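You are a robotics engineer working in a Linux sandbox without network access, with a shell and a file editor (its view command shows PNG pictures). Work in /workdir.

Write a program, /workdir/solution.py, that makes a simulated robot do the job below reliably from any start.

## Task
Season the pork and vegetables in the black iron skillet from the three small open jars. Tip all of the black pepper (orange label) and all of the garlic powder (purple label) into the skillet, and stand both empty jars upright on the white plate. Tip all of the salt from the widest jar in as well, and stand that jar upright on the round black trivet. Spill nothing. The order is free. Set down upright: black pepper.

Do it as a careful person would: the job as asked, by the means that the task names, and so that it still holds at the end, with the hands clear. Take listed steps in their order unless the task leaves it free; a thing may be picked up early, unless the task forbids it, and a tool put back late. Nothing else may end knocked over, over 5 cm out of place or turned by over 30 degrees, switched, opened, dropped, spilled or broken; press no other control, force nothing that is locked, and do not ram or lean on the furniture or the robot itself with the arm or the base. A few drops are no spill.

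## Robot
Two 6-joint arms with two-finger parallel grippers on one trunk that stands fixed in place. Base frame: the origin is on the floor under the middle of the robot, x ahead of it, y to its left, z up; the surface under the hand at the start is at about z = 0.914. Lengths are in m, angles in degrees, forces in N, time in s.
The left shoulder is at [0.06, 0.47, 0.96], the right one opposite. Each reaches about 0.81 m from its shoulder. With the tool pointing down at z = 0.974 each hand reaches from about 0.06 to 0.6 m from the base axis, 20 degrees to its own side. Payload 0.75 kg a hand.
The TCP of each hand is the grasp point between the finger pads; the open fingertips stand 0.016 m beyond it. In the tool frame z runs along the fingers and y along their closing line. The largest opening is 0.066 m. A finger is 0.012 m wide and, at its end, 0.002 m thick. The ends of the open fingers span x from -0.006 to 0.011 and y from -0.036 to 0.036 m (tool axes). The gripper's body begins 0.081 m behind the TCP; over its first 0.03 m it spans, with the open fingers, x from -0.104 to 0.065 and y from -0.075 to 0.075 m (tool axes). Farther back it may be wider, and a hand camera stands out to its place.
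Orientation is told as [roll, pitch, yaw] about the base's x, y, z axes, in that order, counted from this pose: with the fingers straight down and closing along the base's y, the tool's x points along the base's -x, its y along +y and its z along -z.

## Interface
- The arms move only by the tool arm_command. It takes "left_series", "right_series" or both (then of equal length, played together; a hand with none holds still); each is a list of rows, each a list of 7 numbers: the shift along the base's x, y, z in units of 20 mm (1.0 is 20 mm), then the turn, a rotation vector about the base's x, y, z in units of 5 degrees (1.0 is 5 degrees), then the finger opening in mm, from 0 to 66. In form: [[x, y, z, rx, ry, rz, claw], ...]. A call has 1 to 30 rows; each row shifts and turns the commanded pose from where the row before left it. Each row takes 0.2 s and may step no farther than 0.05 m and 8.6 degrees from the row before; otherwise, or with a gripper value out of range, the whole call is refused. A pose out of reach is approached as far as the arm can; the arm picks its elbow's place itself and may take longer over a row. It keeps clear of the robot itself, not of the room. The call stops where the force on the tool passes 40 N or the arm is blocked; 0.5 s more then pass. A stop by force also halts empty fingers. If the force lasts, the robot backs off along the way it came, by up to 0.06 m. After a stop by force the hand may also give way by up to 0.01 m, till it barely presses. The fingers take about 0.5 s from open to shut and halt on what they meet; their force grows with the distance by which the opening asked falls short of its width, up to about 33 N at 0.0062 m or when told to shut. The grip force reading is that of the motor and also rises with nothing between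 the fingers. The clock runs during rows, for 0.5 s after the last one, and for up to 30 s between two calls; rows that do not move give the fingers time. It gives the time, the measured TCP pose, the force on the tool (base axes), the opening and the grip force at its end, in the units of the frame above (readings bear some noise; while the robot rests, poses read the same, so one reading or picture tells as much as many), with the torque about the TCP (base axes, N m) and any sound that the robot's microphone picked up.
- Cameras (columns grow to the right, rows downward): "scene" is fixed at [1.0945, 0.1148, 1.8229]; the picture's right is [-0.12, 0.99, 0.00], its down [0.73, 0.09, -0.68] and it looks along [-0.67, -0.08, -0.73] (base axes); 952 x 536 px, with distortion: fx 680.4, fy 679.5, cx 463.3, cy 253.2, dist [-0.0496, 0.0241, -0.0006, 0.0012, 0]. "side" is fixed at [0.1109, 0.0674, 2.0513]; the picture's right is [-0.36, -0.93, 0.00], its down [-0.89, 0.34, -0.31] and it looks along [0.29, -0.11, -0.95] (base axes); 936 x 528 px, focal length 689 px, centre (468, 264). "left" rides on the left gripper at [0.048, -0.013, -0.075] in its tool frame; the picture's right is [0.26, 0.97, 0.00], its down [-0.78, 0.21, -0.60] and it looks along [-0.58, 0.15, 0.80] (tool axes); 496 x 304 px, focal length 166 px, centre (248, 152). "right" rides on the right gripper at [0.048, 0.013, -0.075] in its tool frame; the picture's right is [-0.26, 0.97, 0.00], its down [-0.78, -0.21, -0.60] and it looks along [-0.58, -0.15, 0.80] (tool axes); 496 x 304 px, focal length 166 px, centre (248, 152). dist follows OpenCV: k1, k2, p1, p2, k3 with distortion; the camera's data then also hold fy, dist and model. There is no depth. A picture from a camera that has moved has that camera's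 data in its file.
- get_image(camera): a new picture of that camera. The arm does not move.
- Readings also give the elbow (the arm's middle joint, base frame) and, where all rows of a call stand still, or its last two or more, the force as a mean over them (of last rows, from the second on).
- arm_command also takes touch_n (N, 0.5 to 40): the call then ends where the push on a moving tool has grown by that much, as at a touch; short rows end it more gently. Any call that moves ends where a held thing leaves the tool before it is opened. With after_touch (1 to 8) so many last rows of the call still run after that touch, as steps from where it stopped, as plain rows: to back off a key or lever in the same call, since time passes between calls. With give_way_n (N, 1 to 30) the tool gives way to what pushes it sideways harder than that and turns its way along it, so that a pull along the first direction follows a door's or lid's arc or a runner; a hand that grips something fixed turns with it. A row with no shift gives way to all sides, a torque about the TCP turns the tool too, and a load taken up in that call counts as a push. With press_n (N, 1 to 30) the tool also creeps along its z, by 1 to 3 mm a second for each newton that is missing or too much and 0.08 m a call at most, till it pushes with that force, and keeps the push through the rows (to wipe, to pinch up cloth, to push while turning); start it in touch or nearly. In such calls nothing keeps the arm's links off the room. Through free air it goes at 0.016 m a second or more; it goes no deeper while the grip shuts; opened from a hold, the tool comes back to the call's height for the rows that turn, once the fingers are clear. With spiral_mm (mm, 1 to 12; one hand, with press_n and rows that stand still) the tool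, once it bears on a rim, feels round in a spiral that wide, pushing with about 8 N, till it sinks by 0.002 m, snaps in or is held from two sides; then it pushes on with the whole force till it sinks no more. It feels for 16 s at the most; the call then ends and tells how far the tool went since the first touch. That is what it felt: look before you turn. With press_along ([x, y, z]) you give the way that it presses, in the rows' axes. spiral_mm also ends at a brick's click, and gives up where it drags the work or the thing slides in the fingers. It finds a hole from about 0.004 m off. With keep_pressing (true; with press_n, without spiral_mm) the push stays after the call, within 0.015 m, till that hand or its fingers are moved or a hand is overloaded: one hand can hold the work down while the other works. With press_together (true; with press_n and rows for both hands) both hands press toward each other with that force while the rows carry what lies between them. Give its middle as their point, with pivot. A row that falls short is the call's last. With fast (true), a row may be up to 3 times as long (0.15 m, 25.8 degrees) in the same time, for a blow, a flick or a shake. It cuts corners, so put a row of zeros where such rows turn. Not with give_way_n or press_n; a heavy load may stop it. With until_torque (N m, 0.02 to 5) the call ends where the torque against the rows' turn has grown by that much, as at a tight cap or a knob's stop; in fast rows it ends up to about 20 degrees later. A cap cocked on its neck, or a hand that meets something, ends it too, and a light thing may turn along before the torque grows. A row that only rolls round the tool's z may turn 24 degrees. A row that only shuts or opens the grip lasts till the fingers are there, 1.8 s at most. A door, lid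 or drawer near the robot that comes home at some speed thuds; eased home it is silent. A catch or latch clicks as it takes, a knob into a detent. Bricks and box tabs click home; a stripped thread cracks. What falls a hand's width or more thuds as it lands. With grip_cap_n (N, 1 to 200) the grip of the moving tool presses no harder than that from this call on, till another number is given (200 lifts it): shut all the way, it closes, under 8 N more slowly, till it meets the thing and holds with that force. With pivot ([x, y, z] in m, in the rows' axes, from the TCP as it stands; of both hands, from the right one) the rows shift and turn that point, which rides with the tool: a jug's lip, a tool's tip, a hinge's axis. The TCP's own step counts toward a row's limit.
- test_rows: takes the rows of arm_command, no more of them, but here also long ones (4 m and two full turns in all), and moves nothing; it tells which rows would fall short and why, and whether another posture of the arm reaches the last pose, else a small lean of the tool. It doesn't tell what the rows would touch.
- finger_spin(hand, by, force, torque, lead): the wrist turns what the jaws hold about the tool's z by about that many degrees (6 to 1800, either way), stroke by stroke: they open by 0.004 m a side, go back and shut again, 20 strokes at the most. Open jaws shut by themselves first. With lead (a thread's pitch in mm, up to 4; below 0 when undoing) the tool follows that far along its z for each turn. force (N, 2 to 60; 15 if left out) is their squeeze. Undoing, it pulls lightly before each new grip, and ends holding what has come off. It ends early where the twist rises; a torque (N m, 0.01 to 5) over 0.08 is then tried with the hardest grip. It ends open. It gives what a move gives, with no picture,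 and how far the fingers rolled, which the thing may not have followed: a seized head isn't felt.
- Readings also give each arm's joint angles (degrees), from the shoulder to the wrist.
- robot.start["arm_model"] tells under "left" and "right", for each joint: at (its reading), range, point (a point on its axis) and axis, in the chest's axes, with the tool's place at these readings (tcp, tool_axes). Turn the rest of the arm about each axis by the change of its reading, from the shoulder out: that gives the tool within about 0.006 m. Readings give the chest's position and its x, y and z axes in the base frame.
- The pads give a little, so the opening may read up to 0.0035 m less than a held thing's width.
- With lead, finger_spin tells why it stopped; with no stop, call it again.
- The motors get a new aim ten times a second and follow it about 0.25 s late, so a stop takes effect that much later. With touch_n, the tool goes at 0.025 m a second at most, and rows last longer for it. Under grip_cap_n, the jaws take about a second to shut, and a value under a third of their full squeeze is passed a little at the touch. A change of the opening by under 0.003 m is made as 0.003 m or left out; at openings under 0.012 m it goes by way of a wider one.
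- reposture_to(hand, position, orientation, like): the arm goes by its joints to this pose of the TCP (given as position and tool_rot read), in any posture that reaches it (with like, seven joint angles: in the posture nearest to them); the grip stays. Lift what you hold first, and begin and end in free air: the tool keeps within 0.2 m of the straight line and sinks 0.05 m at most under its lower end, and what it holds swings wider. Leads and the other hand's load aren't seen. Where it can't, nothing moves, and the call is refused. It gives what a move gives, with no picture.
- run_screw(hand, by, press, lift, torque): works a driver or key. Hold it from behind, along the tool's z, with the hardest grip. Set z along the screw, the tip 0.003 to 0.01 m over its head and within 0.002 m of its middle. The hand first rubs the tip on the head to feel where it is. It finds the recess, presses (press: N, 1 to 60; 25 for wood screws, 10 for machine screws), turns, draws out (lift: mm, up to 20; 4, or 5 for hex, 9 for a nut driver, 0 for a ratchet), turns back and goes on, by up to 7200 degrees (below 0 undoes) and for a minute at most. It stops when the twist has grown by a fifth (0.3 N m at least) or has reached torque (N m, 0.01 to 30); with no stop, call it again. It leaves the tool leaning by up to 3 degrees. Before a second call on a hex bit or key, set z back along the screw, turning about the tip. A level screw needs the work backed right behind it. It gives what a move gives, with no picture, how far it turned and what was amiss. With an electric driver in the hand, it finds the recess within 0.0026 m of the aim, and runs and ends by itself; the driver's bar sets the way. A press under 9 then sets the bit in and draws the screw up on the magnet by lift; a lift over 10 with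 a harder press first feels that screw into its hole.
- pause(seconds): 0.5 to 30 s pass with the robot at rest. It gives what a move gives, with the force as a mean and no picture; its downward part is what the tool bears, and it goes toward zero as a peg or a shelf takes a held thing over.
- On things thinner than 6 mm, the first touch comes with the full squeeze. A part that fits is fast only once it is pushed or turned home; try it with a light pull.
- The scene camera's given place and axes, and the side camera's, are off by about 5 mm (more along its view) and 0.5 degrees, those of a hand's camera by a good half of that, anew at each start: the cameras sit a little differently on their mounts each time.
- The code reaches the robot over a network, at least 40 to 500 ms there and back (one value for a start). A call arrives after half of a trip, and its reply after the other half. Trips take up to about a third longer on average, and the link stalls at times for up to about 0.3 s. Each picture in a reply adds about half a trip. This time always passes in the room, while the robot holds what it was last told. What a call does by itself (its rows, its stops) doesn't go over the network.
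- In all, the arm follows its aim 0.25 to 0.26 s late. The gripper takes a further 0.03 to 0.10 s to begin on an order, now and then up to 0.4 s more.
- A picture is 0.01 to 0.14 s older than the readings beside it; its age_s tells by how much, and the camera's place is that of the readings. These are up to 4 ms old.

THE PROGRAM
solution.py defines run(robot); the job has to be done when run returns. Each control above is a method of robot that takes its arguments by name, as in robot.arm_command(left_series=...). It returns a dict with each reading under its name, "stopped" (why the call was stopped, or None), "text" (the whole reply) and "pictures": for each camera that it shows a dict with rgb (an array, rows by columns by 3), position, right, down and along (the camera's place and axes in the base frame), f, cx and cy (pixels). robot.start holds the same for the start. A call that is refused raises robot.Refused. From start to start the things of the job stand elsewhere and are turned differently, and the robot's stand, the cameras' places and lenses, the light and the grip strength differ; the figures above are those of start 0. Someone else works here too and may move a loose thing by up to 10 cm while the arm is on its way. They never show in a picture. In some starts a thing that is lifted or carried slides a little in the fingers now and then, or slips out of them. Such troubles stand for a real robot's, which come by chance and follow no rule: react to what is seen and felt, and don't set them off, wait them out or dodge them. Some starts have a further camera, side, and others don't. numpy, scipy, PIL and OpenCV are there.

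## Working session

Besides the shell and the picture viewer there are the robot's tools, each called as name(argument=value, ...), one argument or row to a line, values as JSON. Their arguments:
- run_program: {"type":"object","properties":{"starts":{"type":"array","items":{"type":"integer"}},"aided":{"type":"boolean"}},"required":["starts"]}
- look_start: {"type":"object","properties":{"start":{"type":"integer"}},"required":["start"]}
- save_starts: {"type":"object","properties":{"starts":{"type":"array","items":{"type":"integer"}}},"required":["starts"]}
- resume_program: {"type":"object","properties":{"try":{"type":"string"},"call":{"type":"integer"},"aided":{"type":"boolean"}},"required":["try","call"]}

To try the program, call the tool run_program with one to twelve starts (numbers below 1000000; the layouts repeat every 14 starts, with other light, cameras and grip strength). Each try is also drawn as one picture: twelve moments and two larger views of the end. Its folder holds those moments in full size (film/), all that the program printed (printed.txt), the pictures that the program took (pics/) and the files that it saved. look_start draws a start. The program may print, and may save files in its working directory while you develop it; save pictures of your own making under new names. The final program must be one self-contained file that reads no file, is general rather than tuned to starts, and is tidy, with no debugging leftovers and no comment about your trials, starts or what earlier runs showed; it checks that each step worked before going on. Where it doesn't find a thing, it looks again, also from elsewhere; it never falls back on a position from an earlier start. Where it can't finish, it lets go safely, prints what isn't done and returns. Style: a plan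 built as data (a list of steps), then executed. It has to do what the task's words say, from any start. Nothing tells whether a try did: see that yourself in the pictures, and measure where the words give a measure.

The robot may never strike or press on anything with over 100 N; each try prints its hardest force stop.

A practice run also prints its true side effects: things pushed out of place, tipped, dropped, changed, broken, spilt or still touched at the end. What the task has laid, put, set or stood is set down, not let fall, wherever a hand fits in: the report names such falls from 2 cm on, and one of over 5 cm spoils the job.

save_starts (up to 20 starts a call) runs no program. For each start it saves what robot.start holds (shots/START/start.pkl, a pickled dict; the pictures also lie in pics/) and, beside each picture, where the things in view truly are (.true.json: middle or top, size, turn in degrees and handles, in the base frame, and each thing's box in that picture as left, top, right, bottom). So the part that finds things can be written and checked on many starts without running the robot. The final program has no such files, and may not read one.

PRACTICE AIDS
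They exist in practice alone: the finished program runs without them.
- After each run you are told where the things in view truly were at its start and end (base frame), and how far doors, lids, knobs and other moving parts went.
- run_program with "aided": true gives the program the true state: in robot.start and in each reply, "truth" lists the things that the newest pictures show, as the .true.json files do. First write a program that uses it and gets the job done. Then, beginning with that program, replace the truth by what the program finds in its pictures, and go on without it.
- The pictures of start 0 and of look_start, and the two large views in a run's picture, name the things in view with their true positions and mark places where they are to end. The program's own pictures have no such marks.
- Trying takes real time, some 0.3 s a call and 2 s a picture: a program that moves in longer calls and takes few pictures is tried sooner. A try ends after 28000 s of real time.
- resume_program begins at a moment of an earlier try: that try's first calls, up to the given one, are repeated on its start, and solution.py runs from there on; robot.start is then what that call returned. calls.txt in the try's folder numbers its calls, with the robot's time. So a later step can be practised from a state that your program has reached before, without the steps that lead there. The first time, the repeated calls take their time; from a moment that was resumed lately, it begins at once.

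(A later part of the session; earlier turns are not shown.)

```bash
cd /workdir; ls; cat build.sh; wc -l src/*; cat src/a_head.py src/b_vision.py
```

```text
__pycache__
an2.py
build.sh
cand.pkl
col.py
common.py
crop_held.py
crops.py
ev1.py
ev2.py
ev3.py
exp1.py
exp2.py
exp3.py
explib.py
final.py
fing.py
geo.py
hc.py
kin.py
lib.py
mont.py
mv.py
ov.py
pics
runs
sh.py
shots
simplan.py
solution.py
src
start0
summ.py
t_dish.py
t_fing.py
t_fing2.py
t_fit.py
t_map.py
t_on.py
t_ring.py
t_sk.py
t_tip.py
unwrap.py
v
#!/bin/sh
cd /workdir
cat src/a_head.py src/b_vision.py src/c_arm.py src/d_plan.py src/e_job.py > final.py
if [ "$1" = final ]; then cp final.py solution.py; else cat final.py src/z_dev.py > solution.py; fi
python3 -m py_compile solution.py && wc -l solution.py
   77 src/a_head.py
  321 src/b_vision.py
  233 src/c_arm.py
  143 src/d_plan.py
  333 src/e_job.py
   74 src/z_dev.py
 1181 total
"""Season the skillet from three open jars and stand the empty jars on plate and trivet.

The fixed cameras give a rough map of the counter. Each jar is then taken from the side
with the hand camera on top, so that the camera guides the grasp and looks into the held
jar. A roll of the wrist tips the jar over the skillet; it is set down by feel.
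"""
from collections import Counter, deque
from dataclasses import dataclass
from itertools import product

import cv2
import numpy as np
from scipy.spatial.transform import Rotation

COUNTER_Z = 0.914
UP = np.array([0.0, 0.0, 1.0])
WORK_AREA = (0.22, 0.88, -0.60, 0.64)   # x from, x to, y from, y to


@dataclass(frozen=True)
class Kind:
    """A round thing. Heights count from its foot; the rim is the circle that is seen."""
    name: str
    radius: float
    height: float
    rim_radius: float
    rim_height: float
    floor: float = 0.0      # dishes: the height at which things rest on them
    colours: tuple = ()     # jars: ring, label, label's inside, label's hem, grains


# Colours are red, green and blue in percent of the counter's.
PEPPER = Kind("black pepper jar", 0.020, 0.086, 0.0176, 0.071, colours=(
    (33, 33, 33), (90, 68, 43), (43, 37, 29), (70, 55, 37), (28, 28, 28)))
GARLIC = Kind("garlic powder jar", 0.020, 0.086, 0.0176, 0.071, colours=(
    (58, 53, 76), (52, 46, 66), (39, 35, 46), (49, 43, 64), (64, 59, 47)))
SALT = Kind("salt jar", 0.027, 0.080, 0.0245, 0.066, colours=(
    (120, 122, 128), (90, 91, 95), (61, 63, 67), (37, 41, 49), (68, 72, 77)))
SKILLET = Kind("skillet", 0.130, 0.049, 0.129, 0.048, floor=0.006)
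PLATE = Kind("plate", 0.100, 0.020, 0.0995, 0.019, floor=0.008)
TRIVET = Kind("trivet", 0.090, 0.018, 0.090, 0.014, floor=0.018)
JARS = (PEPPER, GARLIC, SALT)
DISHES = (SKILLET, PLATE, TRIVET)
DESTINATION = {PEPPER: PLATE, GARLIC: PLATE, SALT: TRIVET}
LABEL_HEIGHTS = (0.025, 0.031, 0.057)   # lower edge, top of the hem, upper edge
LABEL_ARC = 200
GRAIN_HEIGHTS = (0.004, 0.018)


# ---------------------------------------------------------------- geometry

def turn(rotvec):
    return cv2.Rodrigues(np.asarray(rotvec, float))[0]


def rotvec_of(matrix):
    return Rotation.from_matrix(matrix).as_rotvec()


def heading(azimuth):
    a = np.radians(azimuth)
    return np.array([np.cos(a), np.sin(a), 0.0])


def spokes(count):
    a = np.arange(count) * 2 * np.pi / count
    return np.stack([np.cos(a), np.sin(a), np.zeros(count)], axis=1)


def at_height(point, z):
    return np.array([point[0], point[1], z])


def apart(a, b):
    """Distance of two points as seen from above."""
    return float(np.hypot(a[0] - b[0], a[1] - b[1]))


# ---------------------------------------------------------------- vision

def ramp(value, low, high):
    return np.clip((value - low) / (high - low), 0.0, 1.0)


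def ridge(inside, on, outside):
    """Near one where a line is brighter than both of its sides."""
    rise = 0.75 * np.minimum(on - inside, on - outside) + 0.125 * (2 * on - inside - outside)
    return np.clip(np.tanh(rise), -0.3, 1.0)


class View:
    """A picture with its camera. Colours are logarithms, relative to the counter's."""

    def __init__(self, picture):
        self.position = np.array(picture["position"], float)
        self.axes = np.array([picture["right"], picture["down"], picture["along"]], float)
        self.focal = np.array([picture["f"], picture.get("fy", picture["f"])], float)
        self.middle = np.array([picture["cx"], picture["cy"]], float) - 0.5
        self.dist = picture.get("dist")
        self.rgb = np.asarray(picture["rgb"], np.float32)
        self.free = np.ones(self.rgb.shape[:2], np.float32)
        self.logs = np.log((self.rgb + 15) / (self.counter_colour() + 15)).astype(np.float32)
        self.light = self.logs.mean(axis=2)
        red, green, blue = np.moveaxis(cv2.GaussianBlur(self.logs, (0, 0), 0.7), 2, 0)
        self.warm = red - blue
        self.purple = np.minimum(red, blue) - green

    def counter_colour(self):
        points = Grid((0.35, 0.8, -0.45, 0.45), 0.008).points(COUNTER_Z)
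        seen = self.sample(self.free, points) > 0.99
        colours = self.sample(self.rgb, points)[seen]
        if len(colours) < 100:
            colours = self.rgb.reshape(-1, 3)
        light = colours.sum(axis=1)
        return np.median(colours[light >= 0.6 * np.percentile(light, 80)], axis=0)

    def project(self, points):
        local = (np.asarray(points, float) - self.position) @ self.axes.T
        depth = np.maximum(local[..., 2], 1e-3)
        x, y = np.clip(local[..., 0] / depth, -9, 9), np.clip(local[..., 1] / depth, -9, 9)
        if self.dist is not None:
            k1, k2, p1, p2, k3 = self.dist
            r2 = x * x + y * y
            gain = 1 + r2 * (k1 + r2 * (k2 + r2 * k3))
            x, y = (x * gain + 2 * p1 * x * y + p2 * (r2 + 2 * x * x),
                    y * gain + p1 * (r2 + 2 * y * y) + 2 * p2 * x * y)
        return np.stack([x, y], axis=-1) * self.focal + self.middle

    def rays(self, pixels):
        flat = (pixels - self.middle) / self.focal
        if self.dist is not None:
            r2 = (flat ** 2).sum(axis=-1, keepdims=True)
            flat = flat / (1 + r2 * (self.dist[0] + r2 * self.dist[1]))
        return flat @ self.axes[:2] + self.axes[2]

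    def sample(self, image, points):
        """The image's values at a table of points in the room; zero outside the picture."""
        pixels = np.clip(self.project(points), -9, 9999).astype(np.float32)
        return cv2.remap(image, pixels[..., 0], pixels[..., 1], cv2.INTER_LINEAR)

    def hide(self, solids):
        """Marks the convex solids, each given by its corners, as blocking the view."""
        for corners in solids:
            corners = corners[(corners - self.position) @ self.axes[2] > 0.01]
            if len(corners) > 2:
                hull = cv2.convexHull(self.project(corners).astype(np.int32))
                cv2.fillConvexPoly(self.free, hull, 0.0)

    def rim_image(self, kind):
        """An image in which the thing's rim is bright; one is a clear contrast."""
        if kind is PEPPER:
            return -self.logs.max(axis=2) / 0.3
        if kind is GARLIC:
            return (self.purple - self.warm) / 0.1
        if kind in (SALT, PLATE):
            return (self.light - 0.6 * self.warm) / 0.12
        return (-self.light - 2 * self.warm) / 0.4

    def tint_image(self, kind):
        """How well each pixel's colour fits the thing, from 0 to 1."""
        if kind is PEPPER:
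            return ramp(self.warm, 0.15, 0.4)
        if kind is GARLIC:
            return ramp(self.purple, 0.03, 0.12) * ramp(-self.warm, 0.05, 0.2)
        if kind is SALT:
            return (ramp(-self.warm, 0.03, 0.12) * ramp(self.light, -1.2, -0.8)
                    * ramp(-self.purple, -0.1, -0.04))
        if kind is PLATE:
            return ramp(self.light - 1.5 * np.maximum(self.warm, -0.15), -0.1, 0.1)
        return ramp(-self.light - 2 * self.warm, 0.25, 0.55) * ramp(self.warm, -0.55, -0.4)


class Grid:
    """Evenly spaced places in a rectangle of the counter."""

    def __init__(self, area, step):
        self.step = step
        self.x, self.y = np.meshgrid(np.arange(area[0], area[1], step),
                                     np.arange(area[2], area[3], step), indexing="ij")

    @classmethod
    def around(cls, point, reach, step):
        return cls((point[0] - reach, point[0] + reach, point[1] - reach, point[1] + reach), step)

    def points(self, z):
        return np.stack([self.x, self.y, np.full_like(self.x, z)], axis=-1)

    def shifted(self, layer, offset):
        """At each place, the layer's value at that offset from it."""
        move = np.float32([[1, 0, -offset[1] / self.step], [0, 1, -offset[0] / self.step]])
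        return cv2.warpAffine(layer, move, layer.shape[::-1])

    def mean_within(self, layer, radius, inner=-1.0):
        span = np.arange(-int(radius / self.step), int(radius / self.step) + 1) * self.step
        distance = np.hypot(span[:, None], span[None, :])
        kernel = ((distance <= radius) & (distance > inner)).astype(np.float32)
        return cv2.filter2D(layer, -1, kernel / kernel.sum(), borderType=cv2.BORDER_CONSTANT)

    def distance_to(self, point):
        return np.hypot(self.x - point[0], self.y - point[1])

    def best(self, score):
        index = np.unravel_index(np.argmax(score), score.shape)
        return np.array([self.x[index], self.y[index]]), float(score[index])


def detail(logs, blur):
    """Brightness and two hues of a picture of colour logarithms, less their local mean."""
    red, green, blue = np.moveaxis(logs, 2, 0)
    channels = np.stack([(red + green + blue) / 3, 1.5 * (red - blue),
                         3.0 * ((red + blue) / 2 - green)], axis=2).astype(np.float32)
    return cv2.GaussianBlur(channels, (0, 0), 0.7) - cv2.GaussianBlur(channels, (0, 0), blur)


def draw_jar(view, jar, foot, corner, size):
    """How the jar would look in a window of the picture, for several turns of its label."""
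    columns, rows = np.meshgrid(np.arange(2 * size[0]), np.arange(2 * size[1]))
    rays = view.rays(np.stack([columns, rows], axis=-1) / 2 - 0.25 + corner)
    drift = rays[..., :2] / np.minimum(rays[..., 2:], -0.05)    # sideways per unit of height
    base = (view.position - foot)[:2] - drift * (view.position - foot)[2]
    slope = np.maximum((drift ** 2).sum(axis=-1), 1e-9)
    nearest = -(base * drift).sum(axis=-1) / slope              # height of the closest approach

    def offset(height):
        return base + drift * height[..., None]

    def distance(low, high):
        return np.linalg.norm(offset(np.clip(nearest, low, high)), axis=-1)

    low, high = jar.rim_height - 0.0012, jar.rim_height + 0.0012
    widest = np.maximum(distance(low, low), distance(high, high))
    ring = (distance(low, high) < jar.rim_radius + 0.0014) & (widest > jar.rim_radius - 0.0014)
    grains = distance(*GRAIN_HEIGHTS) < jar.radius - 0.0035
    chord = np.sqrt(np.maximum(jar.radius ** 2 - distance(-9, 9) ** 2, 0) / slope)
    ring_colour, outside, inside, hem, grain_colour = np.float32(jar.colours) / 100
    drawings = []
    for facing in spokes(8):
        picture = np.ones(chord.shape + (3,), np.float32)
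        for height, colour, in_front in ((nearest - chord, inside, False),
                                         (nearest + chord, outside, True)):
            label = ((chord > 0) & (height > LABEL_HEIGHTS[0]) & (height < LABEL_HEIGHTS[2])
                     & (offset(height) @ facing[:2] > jar.radius * np.cos(np.radians(LABEL_ARC / 2))))
            if not in_front:
                picture[grains] = grain_colour
            picture[label] = colour
            picture[label & (height < LABEL_HEIGHTS[1])] = np.minimum(hem, colour)
        picture[ring] = ring_colour
        drawings.append(np.log(cv2.resize(picture, tuple(size), interpolation=cv2.INTER_AREA)))
    return drawings


def drawing_match(view, jar, grid, foot_z):
    """At each place, how well a drawing of the jar standing there matches the picture."""
    score = np.zeros(grid.x.shape, np.float32)
    points = grid.points(foot_z + jar.height / 2)
    distance = view.position[2] - foot_z - jar.height / 2
    tile = max(int(0.17 * distance / grid.step), 2)
    blur = 0.012 * view.focal[0] / np.linalg.norm(view.position - points.mean(axis=(0, 1)))
    picture = detail(view.logs, blur) * view.free[..., None]
    outline = np.concatenate([spokes(12) * (jar.radius + 0.003) + UP * z
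                              for z in (0.0, jar.rim_height)])
    for i in range(0, score.shape[0], tile):
        for j in range(0, score.shape[1], tile):
            part = points[i:i + tile, j:j + tile]
            if view.sample(view.free, part).max() < 1:
                continue
            middle = part.mean(axis=(0, 1))
            foot = at_height(middle, foot_z)
            pixels = view.project(foot + outline)
            corner = np.floor(pixels.min(axis=0))
            size = (pixels.max(axis=0) - corner + 2).astype(int)
            corners = view.project(part) - view.project(middle) + corner
            first = np.floor(corners.min(axis=(0, 1))).astype(int)
            extent = np.ceil(corners.max(axis=(0, 1))).astype(int) - first + size + 1
            if extent.max() > 300:
                continue
            window = cv2.warpAffine(picture, np.float32([[1, 0, -first[0]], [0, 1, -first[1]]]),
                                    tuple(extent))
            mask = np.zeros(size[::-1], np.float32)
            cv2.fillConvexPoly(mask, cv2.convexHull(np.int32(np.round(pixels - corner))), 1.0)
            energy = cv2.matchTemplate((window ** 2).sum(axis=2), mask, cv2.TM_CCORR)
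            match = 0.0
            for drawing in draw_jar(view, jar, foot, corner, size):
                pad = int(2 * blur) + 1
                drawing = np.pad(drawing, ((pad, pad), (pad, pad), (0, 0)))
                pattern = detail(drawing, blur)[pad:-pad, pad:-pad] * mask[..., None]
                own = (pattern ** 2).sum()
                match = np.maximum(match, cv2.matchTemplate(window, pattern, cv2.TM_CCORR)
                                   / np.sqrt(own * (np.maximum(energy, 0) + 0.1 * own)))
            at = (corners - first).astype(np.float32)
            score[i:i + tile, j:j + tile] = cv2.remap(match, at[..., 0], at[..., 1], cv2.INTER_LINEAR)
    return score


def jar_score(view, jar, grid, foot_z):
    """At each place, the evidence for that jar standing there: drawing, ring and colour."""
    layer = view.sample(view.rim_image(jar), grid.points(foot_z + jar.rim_height))
    ring = np.mean([ridge(*(grid.shifted(layer, spoke * (jar.rim_radius + step))
                            for step in (-0.0045, 0.0, 0.0045))) for spoke in spokes(24)], axis=0)
    if foot_z > COUNTER_Z:      # empty and against a dish, it looks unlike its drawing
        return ring.astype(np.float32)
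    tint = view.sample(view.tint_image(jar), grid.points(foot_z + jar.height / 2))
    share = grid.mean_within(tint, jar.radius) - grid.mean_within(tint, 0.06, inner=0.045)
    floor = 0.25 if jar is SALT else 0.85   # the pale salt jar needs every cue
    return (drawing_match(view, jar, grid, foot_z)
            * (floor + (1 - floor) * ramp(cv2.dilate(ring, np.ones((3, 3))), 0.0, 0.5))
            * (floor + (1 - floor) * ramp(share, 0.0, 0.1)))


def dish_score(view, dish, grid, foot_z):
    """At each place, the evidence for that dish lying there: its outline and its colour."""
    points = grid.points(foot_z + dish.rim_height)
    layer, free = view.sample(view.rim_image(dish), points), view.sample(view.free, points)
    edge, count, directions = 0.0, 0.0, spokes(48)
    for spoke in directions:
        inner, outer = spoke * (dish.rim_radius - 0.005), spoke * (dish.rim_radius + 0.005)
        seen = (grid.shifted(free, inner) > 0.99) & (grid.shifted(free, outer) > 0.99)
        edge = edge + np.tanh(grid.shifted(layer, inner) - grid.shifted(layer, outer)) * seen
        count = count + seen
    edge = edge / np.maximum(count, 0.4 * len(directions))
    share = (grid.mean_within(view.sample(view.tint_image(dish), points) * free, dish.radius)
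             / np.maximum(grid.mean_within(free, dish.radius), 0.2))
    return (np.maximum(edge, 0.0) * ramp(share, 0.3, 0.7)).astype(np.float32)


def least_evidence(kind):
    return 0.2 if kind is SALT else 0.3 if kind in JARS else 0.4


def locate(views, kind, foot_z, taken, near=None, reach=0.14):
    """The foot of the thing by the views' joint evidence, or None if they don't show it.

    It is sought near its last place or all over the counter, but not where the taken
    places leave no room for it. A last place that is blocked from view stays valid.
    """
    step, margin = (0.002, 0.03) if kind in JARS else (0.004, kind.radius + 0.01)
    grid = Grid(WORK_AREA, step) if near is None else Grid.around(near, reach + margin, step)
    allowed = grid.x > WORK_AREA[0] + kind.radius
    for other, foot in taken.items():
        if not (kind in JARS and other in (PLATE, TRIVET)):
            allowed &= grid.distance_to(foot) > 0.75 * (kind.radius + other.radius)
    scores = [(jar_score if kind in JARS else dish_score)(view, kind, grid, foot_z) * allowed
              for view in views]
    heights = (0.02, kind.rim_height) if kind in JARS else (kind.rim_height,)
    sights = [ramp(grid.mean_within(np.mean([view.sample(view.free, grid.points(foot_z + height))
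                                             for height in heights], axis=0), kind.radius), 0.2, 0.8)
              for view in views]
    slack = cv2.getStructuringElement(cv2.MORPH_ELLIPSE, (2 * int(0.012 / step) + 1,) * 2)
    joint = (sum(sight * cv2.dilate(score, slack) for sight, score in zip(sights, scores))
             / np.maximum(sum(sights), 1))
    if near is not None:
        stayed = grid.distance_to(near) < 0.02
        joint = np.where(stayed, 1.2 * joint + 1.5 * least_evidence(kind) * ramp(-sum(sights), -1, 0),
                         joint * (grid.distance_to(near) < reach))
    rough, evidence = grid.best(joint)
    if evidence < least_evidence(kind):
        return None
    spots = [grid.best(score * (grid.distance_to(rough) < 0.028)) for score in scores]
    spots = [(spot, score ** 2) for spot, score in spots if score > least_evidence(kind)]
    if not spots:
        return near if near is not None and apart(near, rough) < 0.02 else at_height(rough, foot_z)
    return at_height(np.average([s for s, _ in spots], axis=0, weights=[w for _, w in spots]), foot_z)


def fit_rim(view, kind, centre, reach, rise, axes=np.eye(3)):
    """Finds the middle of the thing's rim in space, its distance told by its size.

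    The search goes so far sideways (reach) and along the rim's axis (rise) from the given
    centre; the rim lies in the plane of the first two axes. Gives the middle and a score.
    """
    image, circle = view.rim_image(kind), spokes(48) @ axes.T
    steps = (-0.003, -0.0008, 0.0008, 0.003) if kind in JARS else (-0.003, -0.001, 0.001, 0.003)
    for count, levels in ((int(reach / 0.0012), int(rise / 0.004)), (4, 3), (4, 3)):
        across = np.linspace(-reach, reach, 2 * count + 1)
        along = np.linspace(-rise, rise, 2 * levels + 1)
        sight = centre - view.position
        shifts = np.stack(np.meshgrid(across, across, along), axis=-1).reshape(-1, 3)
        centres = (centre + shifts[:, :2] @ axes[:, :2].T
                   + shifts[:, 2:] * sight / (sight @ axes[:, 2]))
        rings = [centres[:, None] + circle * (kind.rim_radius + step) for step in steps]
        seen = view.sample(view.free, rings[-1]) > 0.99
        inside, inner, outer, outside = (view.sample(image, ring) / 2 for ring in rings)
        if kind in JARS:
            contrast = (ridge(inside, inner, outside) + ridge(inside, outer, outside)) / 2
        else:
            contrast = np.tanh((inside + inner - outer - outside) / 2)
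        score = (contrast * seen).sum(axis=1) / np.maximum(seen.sum(axis=1), 0.35 * len(circle))
        centre = centres[np.argmax(score)]
        reach, rise = 1.3 * reach / count, 1.3 * rise / levels
    return centre, float(score.max())


def speckle(view, jar, foot, axis):
    """How grainy the jar's floor looks through its mouth: up to 0.5, and near 0 if it is bare."""
    slopes = cv2.cornerEigenValsAndVecs(view.light, 9, 3)[..., :2]
    grainy = slopes.min(axis=2) / (slopes.sum(axis=2) + 0.002)
    floor = foot + 0.01 * axis + spokes(16) * np.linspace(0.1, 0.5, 5)[:, None, None] * jar.radius
    return float(np.median(view.sample(grainy, floor)))
```

```bash
cd /workdir; cat src/c_arm.py src/d_plan.py
```

```text
# ---------------------------------------------------------------- arms

# A pose is [x, y, z, azimuth, pitch, roll]: the fingers point along the azimuth and by the
# pitch below the level. A roll of 180 or -180 degrees puts the hand camera on top.
# Joints are [waist, upper arm's elevation, elbow's bend, forearm roll, wrist bend, wrist roll].

OPEN = 0.066
JOINT_LOW = np.radians([-120, 12, 38, -165, 14, -165])      # also keeps elbow and wrist bent
JOINT_HIGH = np.radians([120, 150, 160, 165, 120, 165])
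JOINT_PLAY = np.radians([0.12, 1.05, 0.55, 0.15, 0.15, 0.15])   # how far friction makes each lag
HAND_BALLS = np.array([                 # x, y, z in the tool frame, and radius
    (0, -0.055, -0.095, 0.025), (0, 0, -0.095, 0.025), (0, 0.055, -0.095, 0.025),
    (0, 0, -0.13, 0.035), (0, 0, -0.17, 0.035), (0, 0, -0.2, 0.035),
    (-0.05, 0, -0.125, 0.02), (-0.087, 0, -0.115, 0.028), (0.048, 0, -0.08, 0.024)])
FINGER_BALLS = np.array([               # y counts outward from the pad
    (0, 0.001, 0.012, 0.005), (0, 0.004, 0.0, 0.007), (0, 0.008, -0.014, 0.01),
    (0, 0.013, -0.03, 0.014), (0, 0.02, -0.055, 0.022)])
FINGER_CORNERS = np.array([
    (0.009, -0.002, 0.019), (-0.008, -0.002, 0.019), (0.009, 0.006, 0.019), (0.018, 0.028, -0.025),
    (0.022, 0.048, -0.05), (0.02, 0.06, -0.07), (0.02, -0.002, -0.07), (-0.02, -0.002, -0.07),
    (-0.02, 0.06, -0.07)])
FINGER_EDGE = np.linspace((-0.0188, 0.0055, -0.03), (-0.0052, 0.0013, 0.01), 20)   # toward the gap
CUBE = np.array(list(product((-1, 1), repeat=3)))
ALONG_FOREARM = np.array([[0.0, 0, 1], [0, 1, 0], [-1, 0, 0]])     # tool axes with a straight wrist


class Setback(Exception):
    """A step did not work out. The remedy names steps to take before it is tried again."""

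    def __init__(self, reason, remedy=()):
        super().__init__(reason)
        self.remedy = remedy


def pose_at(position, azimuth, pitch, roll):
    return np.array([*position, azimuth, pitch, roll], float)


def moved(pose, shift):
    return np.concatenate([pose[:3] + shift, pose[3:]])


def axes_of(pose):
    return Rotation.from_euler("ZYX", pose[3:], degrees=True).as_matrix() @ ALONG_FOREARM


def between(*poses):
    """Closely spaced poses on straight lines through the given ones."""
    dense = [poses[0]]
    for start, end in zip(poses, poses[1:]):
        count = max(np.linalg.norm(end[:3] - start[:3]) / 0.02, np.abs(end[3:] - start[3:]).max() / 6)
        dense.extend(np.linspace(start, end, int(np.ceil(count)) + 1)[1:])
    return dense


def strain(joints):
    """By how many degrees the worst joint leaves its comfortable range."""
    return float(np.degrees(np.maximum(JOINT_LOW - joints, joints - JOINT_HIGH).max().clip(0)))


class Arm:
    """One arm: its kinematics, its shape, and moves that make up for the joints' friction."""

    def __init__(self, robot, side):
        self.robot, self.side, self.reading = robot, side, robot.start
        model = robot.start["arm_model"][side]
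        shoulder, elbow, wrist = (np.array(model["point"][i]) for i in (1, 3, 5))
        self.shoulder = shoulder + robot.start["chest position"]
        self.upper, self.fore = np.linalg.norm(elbow - shoulder), np.linalg.norm(wrist - elbow)
        self.hand = np.linalg.norm(model["tcp"] - wrist)
        self.home = self.joints()
        self.lag = np.zeros(6)      # where each motor's aim stands within its play
        self.claw = OPEN            # the opening asked for
        self.aim = None             # the pose asked for last
        self.jar = None             # what the hand holds
        self.jar_foot = self.jar_axis = None    # the held jar, in the tool frame
        self.sense = 1              # to which side of the arm's plane the hand points with it
        self.camera_errors = []     # how far the hand camera was seen to sit off its given place

    def position(self):
        return np.array(self.reading[self.side + "_position"], float)

    def axes(self):
        angles = self.reading[self.side + "_tool_rot"]
        return Rotation.from_euler("xyz", angles, degrees=True).as_matrix() * [-1, 1, -1]

    def pose(self):
        angles = Rotation.from_matrix(self.axes() @ ALONG_FOREARM.T).as_euler("ZYX", degrees=True)
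        return pose_at(self.position(), *angles)

    def width(self):
        return self.reading[self.side + "_width"]

    def joints(self):
        return self.solve(self.position(), self.axes())

    def bearing(self, point):
        return np.degrees(np.arctan2(point[1] - self.shoulder[1], point[0] - self.shoulder[0]))

    def solve(self, position, axes):
        """The joints for a place of the tool. Beyond reach the elbow's bend is negative."""
        x, y, z = position - self.hand * axes[:, 2] - self.shoulder
        cosine = (x * x + y * y + z * z - self.upper ** 2 - self.fore ** 2) / (2 * self.upper * self.fore)
        bend = np.arccos(np.clip(cosine, -1, 1)) - 4 * max(cosine - 1, 0)
        waist = np.arctan2(y, x)
        elevation = np.arctan2(z, np.hypot(x, y)) + np.arctan2(
            self.fore * np.sin(bend), self.upper + self.fore * np.cos(bend))
        m = (turn((0, 0, waist)) @ turn((0, bend - elevation, 0))).T @ axes @ ALONG_FOREARM.T
        return np.array([waist, elevation, bend, np.arctan2(m[1, 0], -m[2, 0]),
                         np.arccos(np.clip(m[0, 0], -1, 1)), np.arctan2(m[0, 1], m[0, 2])])

    def route(self, *poses):
        return np.array([self.solve(pose[:3], axes_of(pose)) for pose in between(*poses)])

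    def place(self, joints):
        """The tool's position and axes, and the elbow's position."""
        waist, elevation, bend, roll, wrist, spin = joints
        plane = turn((0, 0, waist))
        elbow = self.shoulder + self.upper * plane @ [np.cos(elevation), 0, np.sin(elevation)]
        forearm = plane @ turn((0, bend - elevation, 0))
        axes = forearm @ turn((roll, 0, 0)) @ turn((0, wrist, 0)) @ turn((spin, 0, 0)) @ ALONG_FOREARM
        return elbow + self.fore * forearm[:, 0] + self.hand * axes[:, 2], axes, elbow

    def balls(self, joints, opening):
        """Hand and forearm as balls: rows of x, y, z, radius."""
        position, axes, elbow = self.place(joints)
        finger = FINGER_BALLS + [0, opening / 2, 0, 0]
        local = np.vstack([HAND_BALLS, finger, finger * [1, -1, 1, 1]])
        forearm = np.linspace(position - self.hand * axes[:, 2], elbow, 7)[1:]
        return np.vstack([np.column_stack([position + local[:, :3] @ axes.T, local[:, 3]]),
                          np.column_stack([forearm, np.full(len(forearm), 0.035)])])

    def jar_line(self, position=None, axes=None):
        """The foot and the axis of the held jar, with the tool at that place or as it stands."""
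        if position is None:
            position, axes = self.position(), self.axes()
        return position + axes @ self.jar_foot, axes @ self.jar_axis

    def solids(self):
        """The corners of convex solids that cover the whole arm."""
        joints = self.joints()
        upper_arm = np.vstack([end + 0.035 * CUBE for end in (self.shoulder, self.place(joints)[2])])
        return [upper_arm, *self.jar_solids(),
                *(ball[:3] + ball[3] * CUBE for ball in self.balls(joints, self.width()))]

    def jar_solids(self):
        if self.jar is None:
            return []
        foot, axis = self.jar_line()
        return [np.vstack([foot + axis * height + spokes(12) * (self.jar.radius + 0.003)
                           for height in (0.0, self.jar.rim_height)])]

    def on_finger(self, points, sense):
        """Where points given for a finger lie in the room."""
        return self.position() + (points + [0, self.width() / 2, 0]) * [1, sense, 1] @ self.axes().T

    def gauge_camera(self, view):
        """Notes how far the hand camera sits off its given place, by how it sees the open fingers."""
        span = np.arange(-0.007, 0.0071, 0.00035)
        shifts = np.array(list(product(span, span, [0.0])))
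        moves = (shifts @ self.axes().T)[:, None]
        contrasts = []
        for sense in (1, -1):
            gap, finger = (view.sample(view.light, self.on_finger(FINGER_EDGE + [0, out, 0], sense) + moves)
                           for out in (-0.0008, 0.0008))
            contrasts.append(np.tanh(gap - finger).mean(axis=1))
        best = np.argmax(np.sum(contrasts, axis=0))
        if min(contrast[best] for contrast in contrasts) > 0.4:
            self.camera_errors.append(shifts[best])

    def look(self, past_jar=False):
        """A view from the hand camera, with the fingers marked, and the held jar if it is in the way."""
        view = View(self.robot.get_image(camera=self.side)["pictures"][self.side])
        if self.width() > OPEN - 0.002:
            self.gauge_camera(view)
        if self.camera_errors:
            view.position -= self.axes() @ np.median(self.camera_errors, axis=0)
        view.hide([self.on_finger(FINGER_CORNERS, sense) for sense in (1, -1)])
        if past_jar:
            view.hide(self.jar_solids())
        return view

    def call(self, method, **arguments):
        try:
            self.reading = getattr(self.robot, method)(**arguments)
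        except self.robot.Refused as refusal:
            raise Setback(f"the {self.side} arm refused a move: {refusal}") from None
        return self.reading

    def follow(self, route, speed):
        """Runs along the joint route, at so many metres a second at the most."""
        joints, rows = self.joints(), []
        position, axes, _ = self.place(joints + self.lag)
        for goal in route:
            self.lag = np.clip(self.lag + 8 * (goal - joints), -JOINT_PLAY, JOINT_PLAY)
            next_position, next_axes, _ = self.place(goal + self.lag)
            shift, spin = next_position - position, np.degrees(rotvec_of(next_axes @ axes.T))
            count = int(max(np.linalg.norm(shift) / (0.2 * speed), np.linalg.norm(spin) / 8)) + 1
            rows += [[*map(float, shift / count / 0.02), *map(float, spin / count / 5),
                      self.claw * 1000]] * count
            joints, position, axes = goal, next_position, next_axes
        for first in range(0, len(rows), 30):
            self.call("arm_command", **{self.side + "_series": rows[first:first + 30]})
            if self.jar is not None and self.width() < self.jar.radius:
                lost, self.jar = self.jar, None
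                raise Setback(f"the {lost.name} slipped out of the fingers")
            if self.reading["stopped"]:
                self.lag = np.zeros(6)
                raise Setback(f"the {self.side} arm was stopped: {self.reading['stopped']}")
        self.arrived(route[-1])

    def arrived(self, joints):
        position, axes, _ = self.place(joints)
        if (np.linalg.norm(self.position() - position) > 0.04
                or np.linalg.norm(rotvec_of(self.axes() @ axes.T)) > np.radians(10)):
            raise Setback(f"the {self.side} arm fell short of its goal")

    def move(self, *poses, speed=0.12, within=None):
        """Goes in straight lines through the poses; corrects till it is within that of the last."""
        route = self.route(self.aim, *poses)
        self.follow(route[1:] if len(route) > 1 else route, speed)
        self.aim = poses[-1]
        for _ in range(3):
            if within is None or np.linalg.norm(self.position() - self.aim[:3]) <= within:
                break
            self.follow(route[-1:], speed)

    def set_claw(self, *openings):
        self.claw = openings[-1]
        rows = [[0.0] * 6 + [opening * 1000] for opening in (*openings, self.claw, self.claw)]
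        self.call("arm_command", **{self.side + "_series": rows})



# ---------------------------------------------------------------- planning of moves

# The planner weighs risks: touching one thing counts as 1, and staying ROOM clear of it as 0.
ROOM = 0.03
GRIP_PITCHES = ((0.0, 50), (0.06, 44))          # price, pitch
GRIP_DEPTHS = ((0.0, 0.03), (0.25, 0.02))       # price, depth of the grip under the jar's ring
SLEWS = (13, 19, 26, 34, 44)    # the hand stays this far off the arm's plane, so the wrist stays bent
CARRY_Z = 1.07
PLATE_SPOT = 0.036              # each of the two jars stands this far from the plate's middle
THROW = 0.036                   # how far the grains fly on beyond the jar's mouth
TIPPING = ((0, 0), (40, 13), (75, 29), (110, 42), (140, 53), (172, 64))     # roll, fall in pitch


def nearness(gap):
    return max(1 - gap / ROOM, 0.0) ** 2


def crowding(balls, places):
    """The risk that the balls touch the things at their places."""
    total = 0.0
    for kind, foot in places.items():
        out = np.hypot(balls[:, 0] - foot[0], balls[:, 1] - foot[1]) - kind.radius
        if kind is SKILLET:
            out = np.maximum(out, -0.025 - out)
        up = balls[:, 2] - foot[2] - kind.height
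        gap = np.where((out > 0) & (up > 0), np.hypot(out, up), np.maximum(out, up))
        total += nearness((gap - balls[:, 3]).min())
    return total


def risk(arm, route, places, opening, carrying=False):
    """The risk of touching things along the joint route, or of straining the joints."""
    balls = np.vstack([arm.balls(joints, opening) for joints in route])
    total = (crowding(balls, places) + nearness((balls[:, 2] - balls[:, 3]).min() - COUNTER_Z)
             + strain(route) / 25)
    if carrying:
        lines = [arm.jar_line(*arm.place(joints)[:2]) for joints in route]
        total += crowding(np.array([[*(foot + axis * height), arm.jar.radius] for foot, axis in lines
                                    for height in (0.015, 0.04, 0.06)]), places)
    return total


def others(places, kind):
    return {other: foot for other, foot in places.items() if other is not kind}


def backed_off(pose, distance):
    return moved(pose, -distance * axes_of(pose)[:, 2])


def grips(arm, jar, foot):
    """Prices and poses of the hand at a jar standing there, counted from the jar's foot."""
    if arm.jar is jar:
        pitch = np.degrees(np.arcsin(-arm.jar_axis[2]))
        for slew in SLEWS:
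            pose = pose_at(np.zeros(3), arm.bearing(foot) + arm.sense * slew, pitch, arm.sense * 180)
            yield 0.003 * abs(slew - 19), moved(pose, -axes_of(pose) @ arm.jar_foot)
        return
    for (price, pitch), (extra, depth), slew, sense in product(GRIP_PITCHES, GRIP_DEPTHS, SLEWS, (1, -1)):
        pose = pose_at(UP * (jar.rim_height - depth), arm.bearing(foot) + sense * slew, pitch, sense * 180)
        yield price + extra + 0.003 * abs(slew - 19), backed_off(pose, -0.003)


def best_grip(arm, jar, foot, places):
    """The risk and the pose, counted from the jar's foot, of the best way in and out around it."""
    least, best = np.inf, None
    for price, grip in sorted(grips(arm, jar, foot), key=lambda choice: choice[0]):
        if price < least:
            pose = moved(grip, foot)
            total = price + risk(arm, arm.route(backed_off(pose, 0.07), pose), others(places, jar), OPEN)
            if total < least:
                least, best = total, grip
    return least, best


def best_spot(arm, jar, dish, places, follower=None):
    """The risk and the offset from the dish's foot of the best place for a jar on it.

    A jar that is to follow has to stay easy to reach, and needs the opposite place.
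    """
    def value(offset):
        spot = places[dish] + offset
        total = best_grip(arm, jar, spot, places)[0]
        total += sum(3 * nearness(apart(spot, foot) - jar.radius - kind.radius)
                     for kind, foot in others(places, jar).items() if kind in JARS)
        if follower is not None:
            later = {**places, jar: spot}
            total += best_grip(arm, follower, places[follower], later)[0]
            total += best_grip(arm, follower, places[dish] + offset * [-1, -1, 1], later)[0]
        return total

    offsets = (spokes(12) * PLATE_SPOT if dish is PLATE else np.zeros((1, 3))) + UP * dish.floor
    return min(((value(offset), offset) for offset in offsets), key=lambda choice: choice[0])


def within_reach(arm, pose):
    """The pose, drawn toward the shoulder as far as the elbow needs."""
    for _ in range(30):
        if arm.route(pose)[0][2] >= JOINT_LOW[2]:
            break
        pose = moved(pose, -0.005 * heading(arm.bearing(pose)))
    return pose


def landing(arm, pose):
    """Where the grains come down that leave the held jar in this pose."""
    foot, axis = arm.jar_line(pose[:3], axes_of(pose))
    lean = axis * [1, 1, 0]
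    return at_height(foot + axis * arm.jar.rim_height + THROW * lean / max(np.linalg.norm(lean), 0.6), COUNTER_Z)


def best_tipping(arm, places):
    """Poses that roll the held jar from upright to mouth down over the skillet."""
    bearing = arm.bearing(places[SKILLET])
    upright = np.degrees(np.arcsin(-arm.jar_axis[2]))

    def poses(slew, short, extra):
        target = places[SKILLET] - short * heading(bearing)
        level = [pose_at(UP * (CARRY_Z + extra), bearing + arm.sense * slew, upright - fall,
                         arm.sense * (180 - roll)) for roll, fall in TIPPING]
        return [within_reach(arm, moved(pose, target - landing(arm, pose))) for pose in level]

    def value(choice):
        slew, _, extra = choice
        tipping = poses(*choice)
        return (risk(arm, arm.route(*tipping)[::2], places, arm.width(), carrying=True) + 6 * extra
                + 0.003 * slew + 100 * apart(landing(arm, tipping[-2]), places[SKILLET]) ** 2)

    return poses(*min(product((15, 22, 30), (0.0, 0.02, 0.04), (0.0, 0.02, 0.04)), key=value))


def best_swing(arm, goal, places):
    """A joint route to the goal, arched upward as far as the things beneath require."""
    start = arm.joints()
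    share = np.linspace(0, 1, int(np.degrees(np.abs(goal - start).max()) / 3) + 4)
    share = (share - 0.08 * np.sin(2 * np.pi * share))[:, None]
    arch = np.minimum(np.minimum(share, 1 - share) * 5, 1) * np.eye(6)[1]
    routes = [start + share * (goal - start) + arch * np.radians(lift) for lift in (0, 4, 8, 14)]
    risks = [risk(arm, route[1:-1], places, arm.width(), arm.jar is not None) + 0.02 * index
             for index, route in enumerate(routes)]
    return routes[int(np.argmin(risks))][1:]
```

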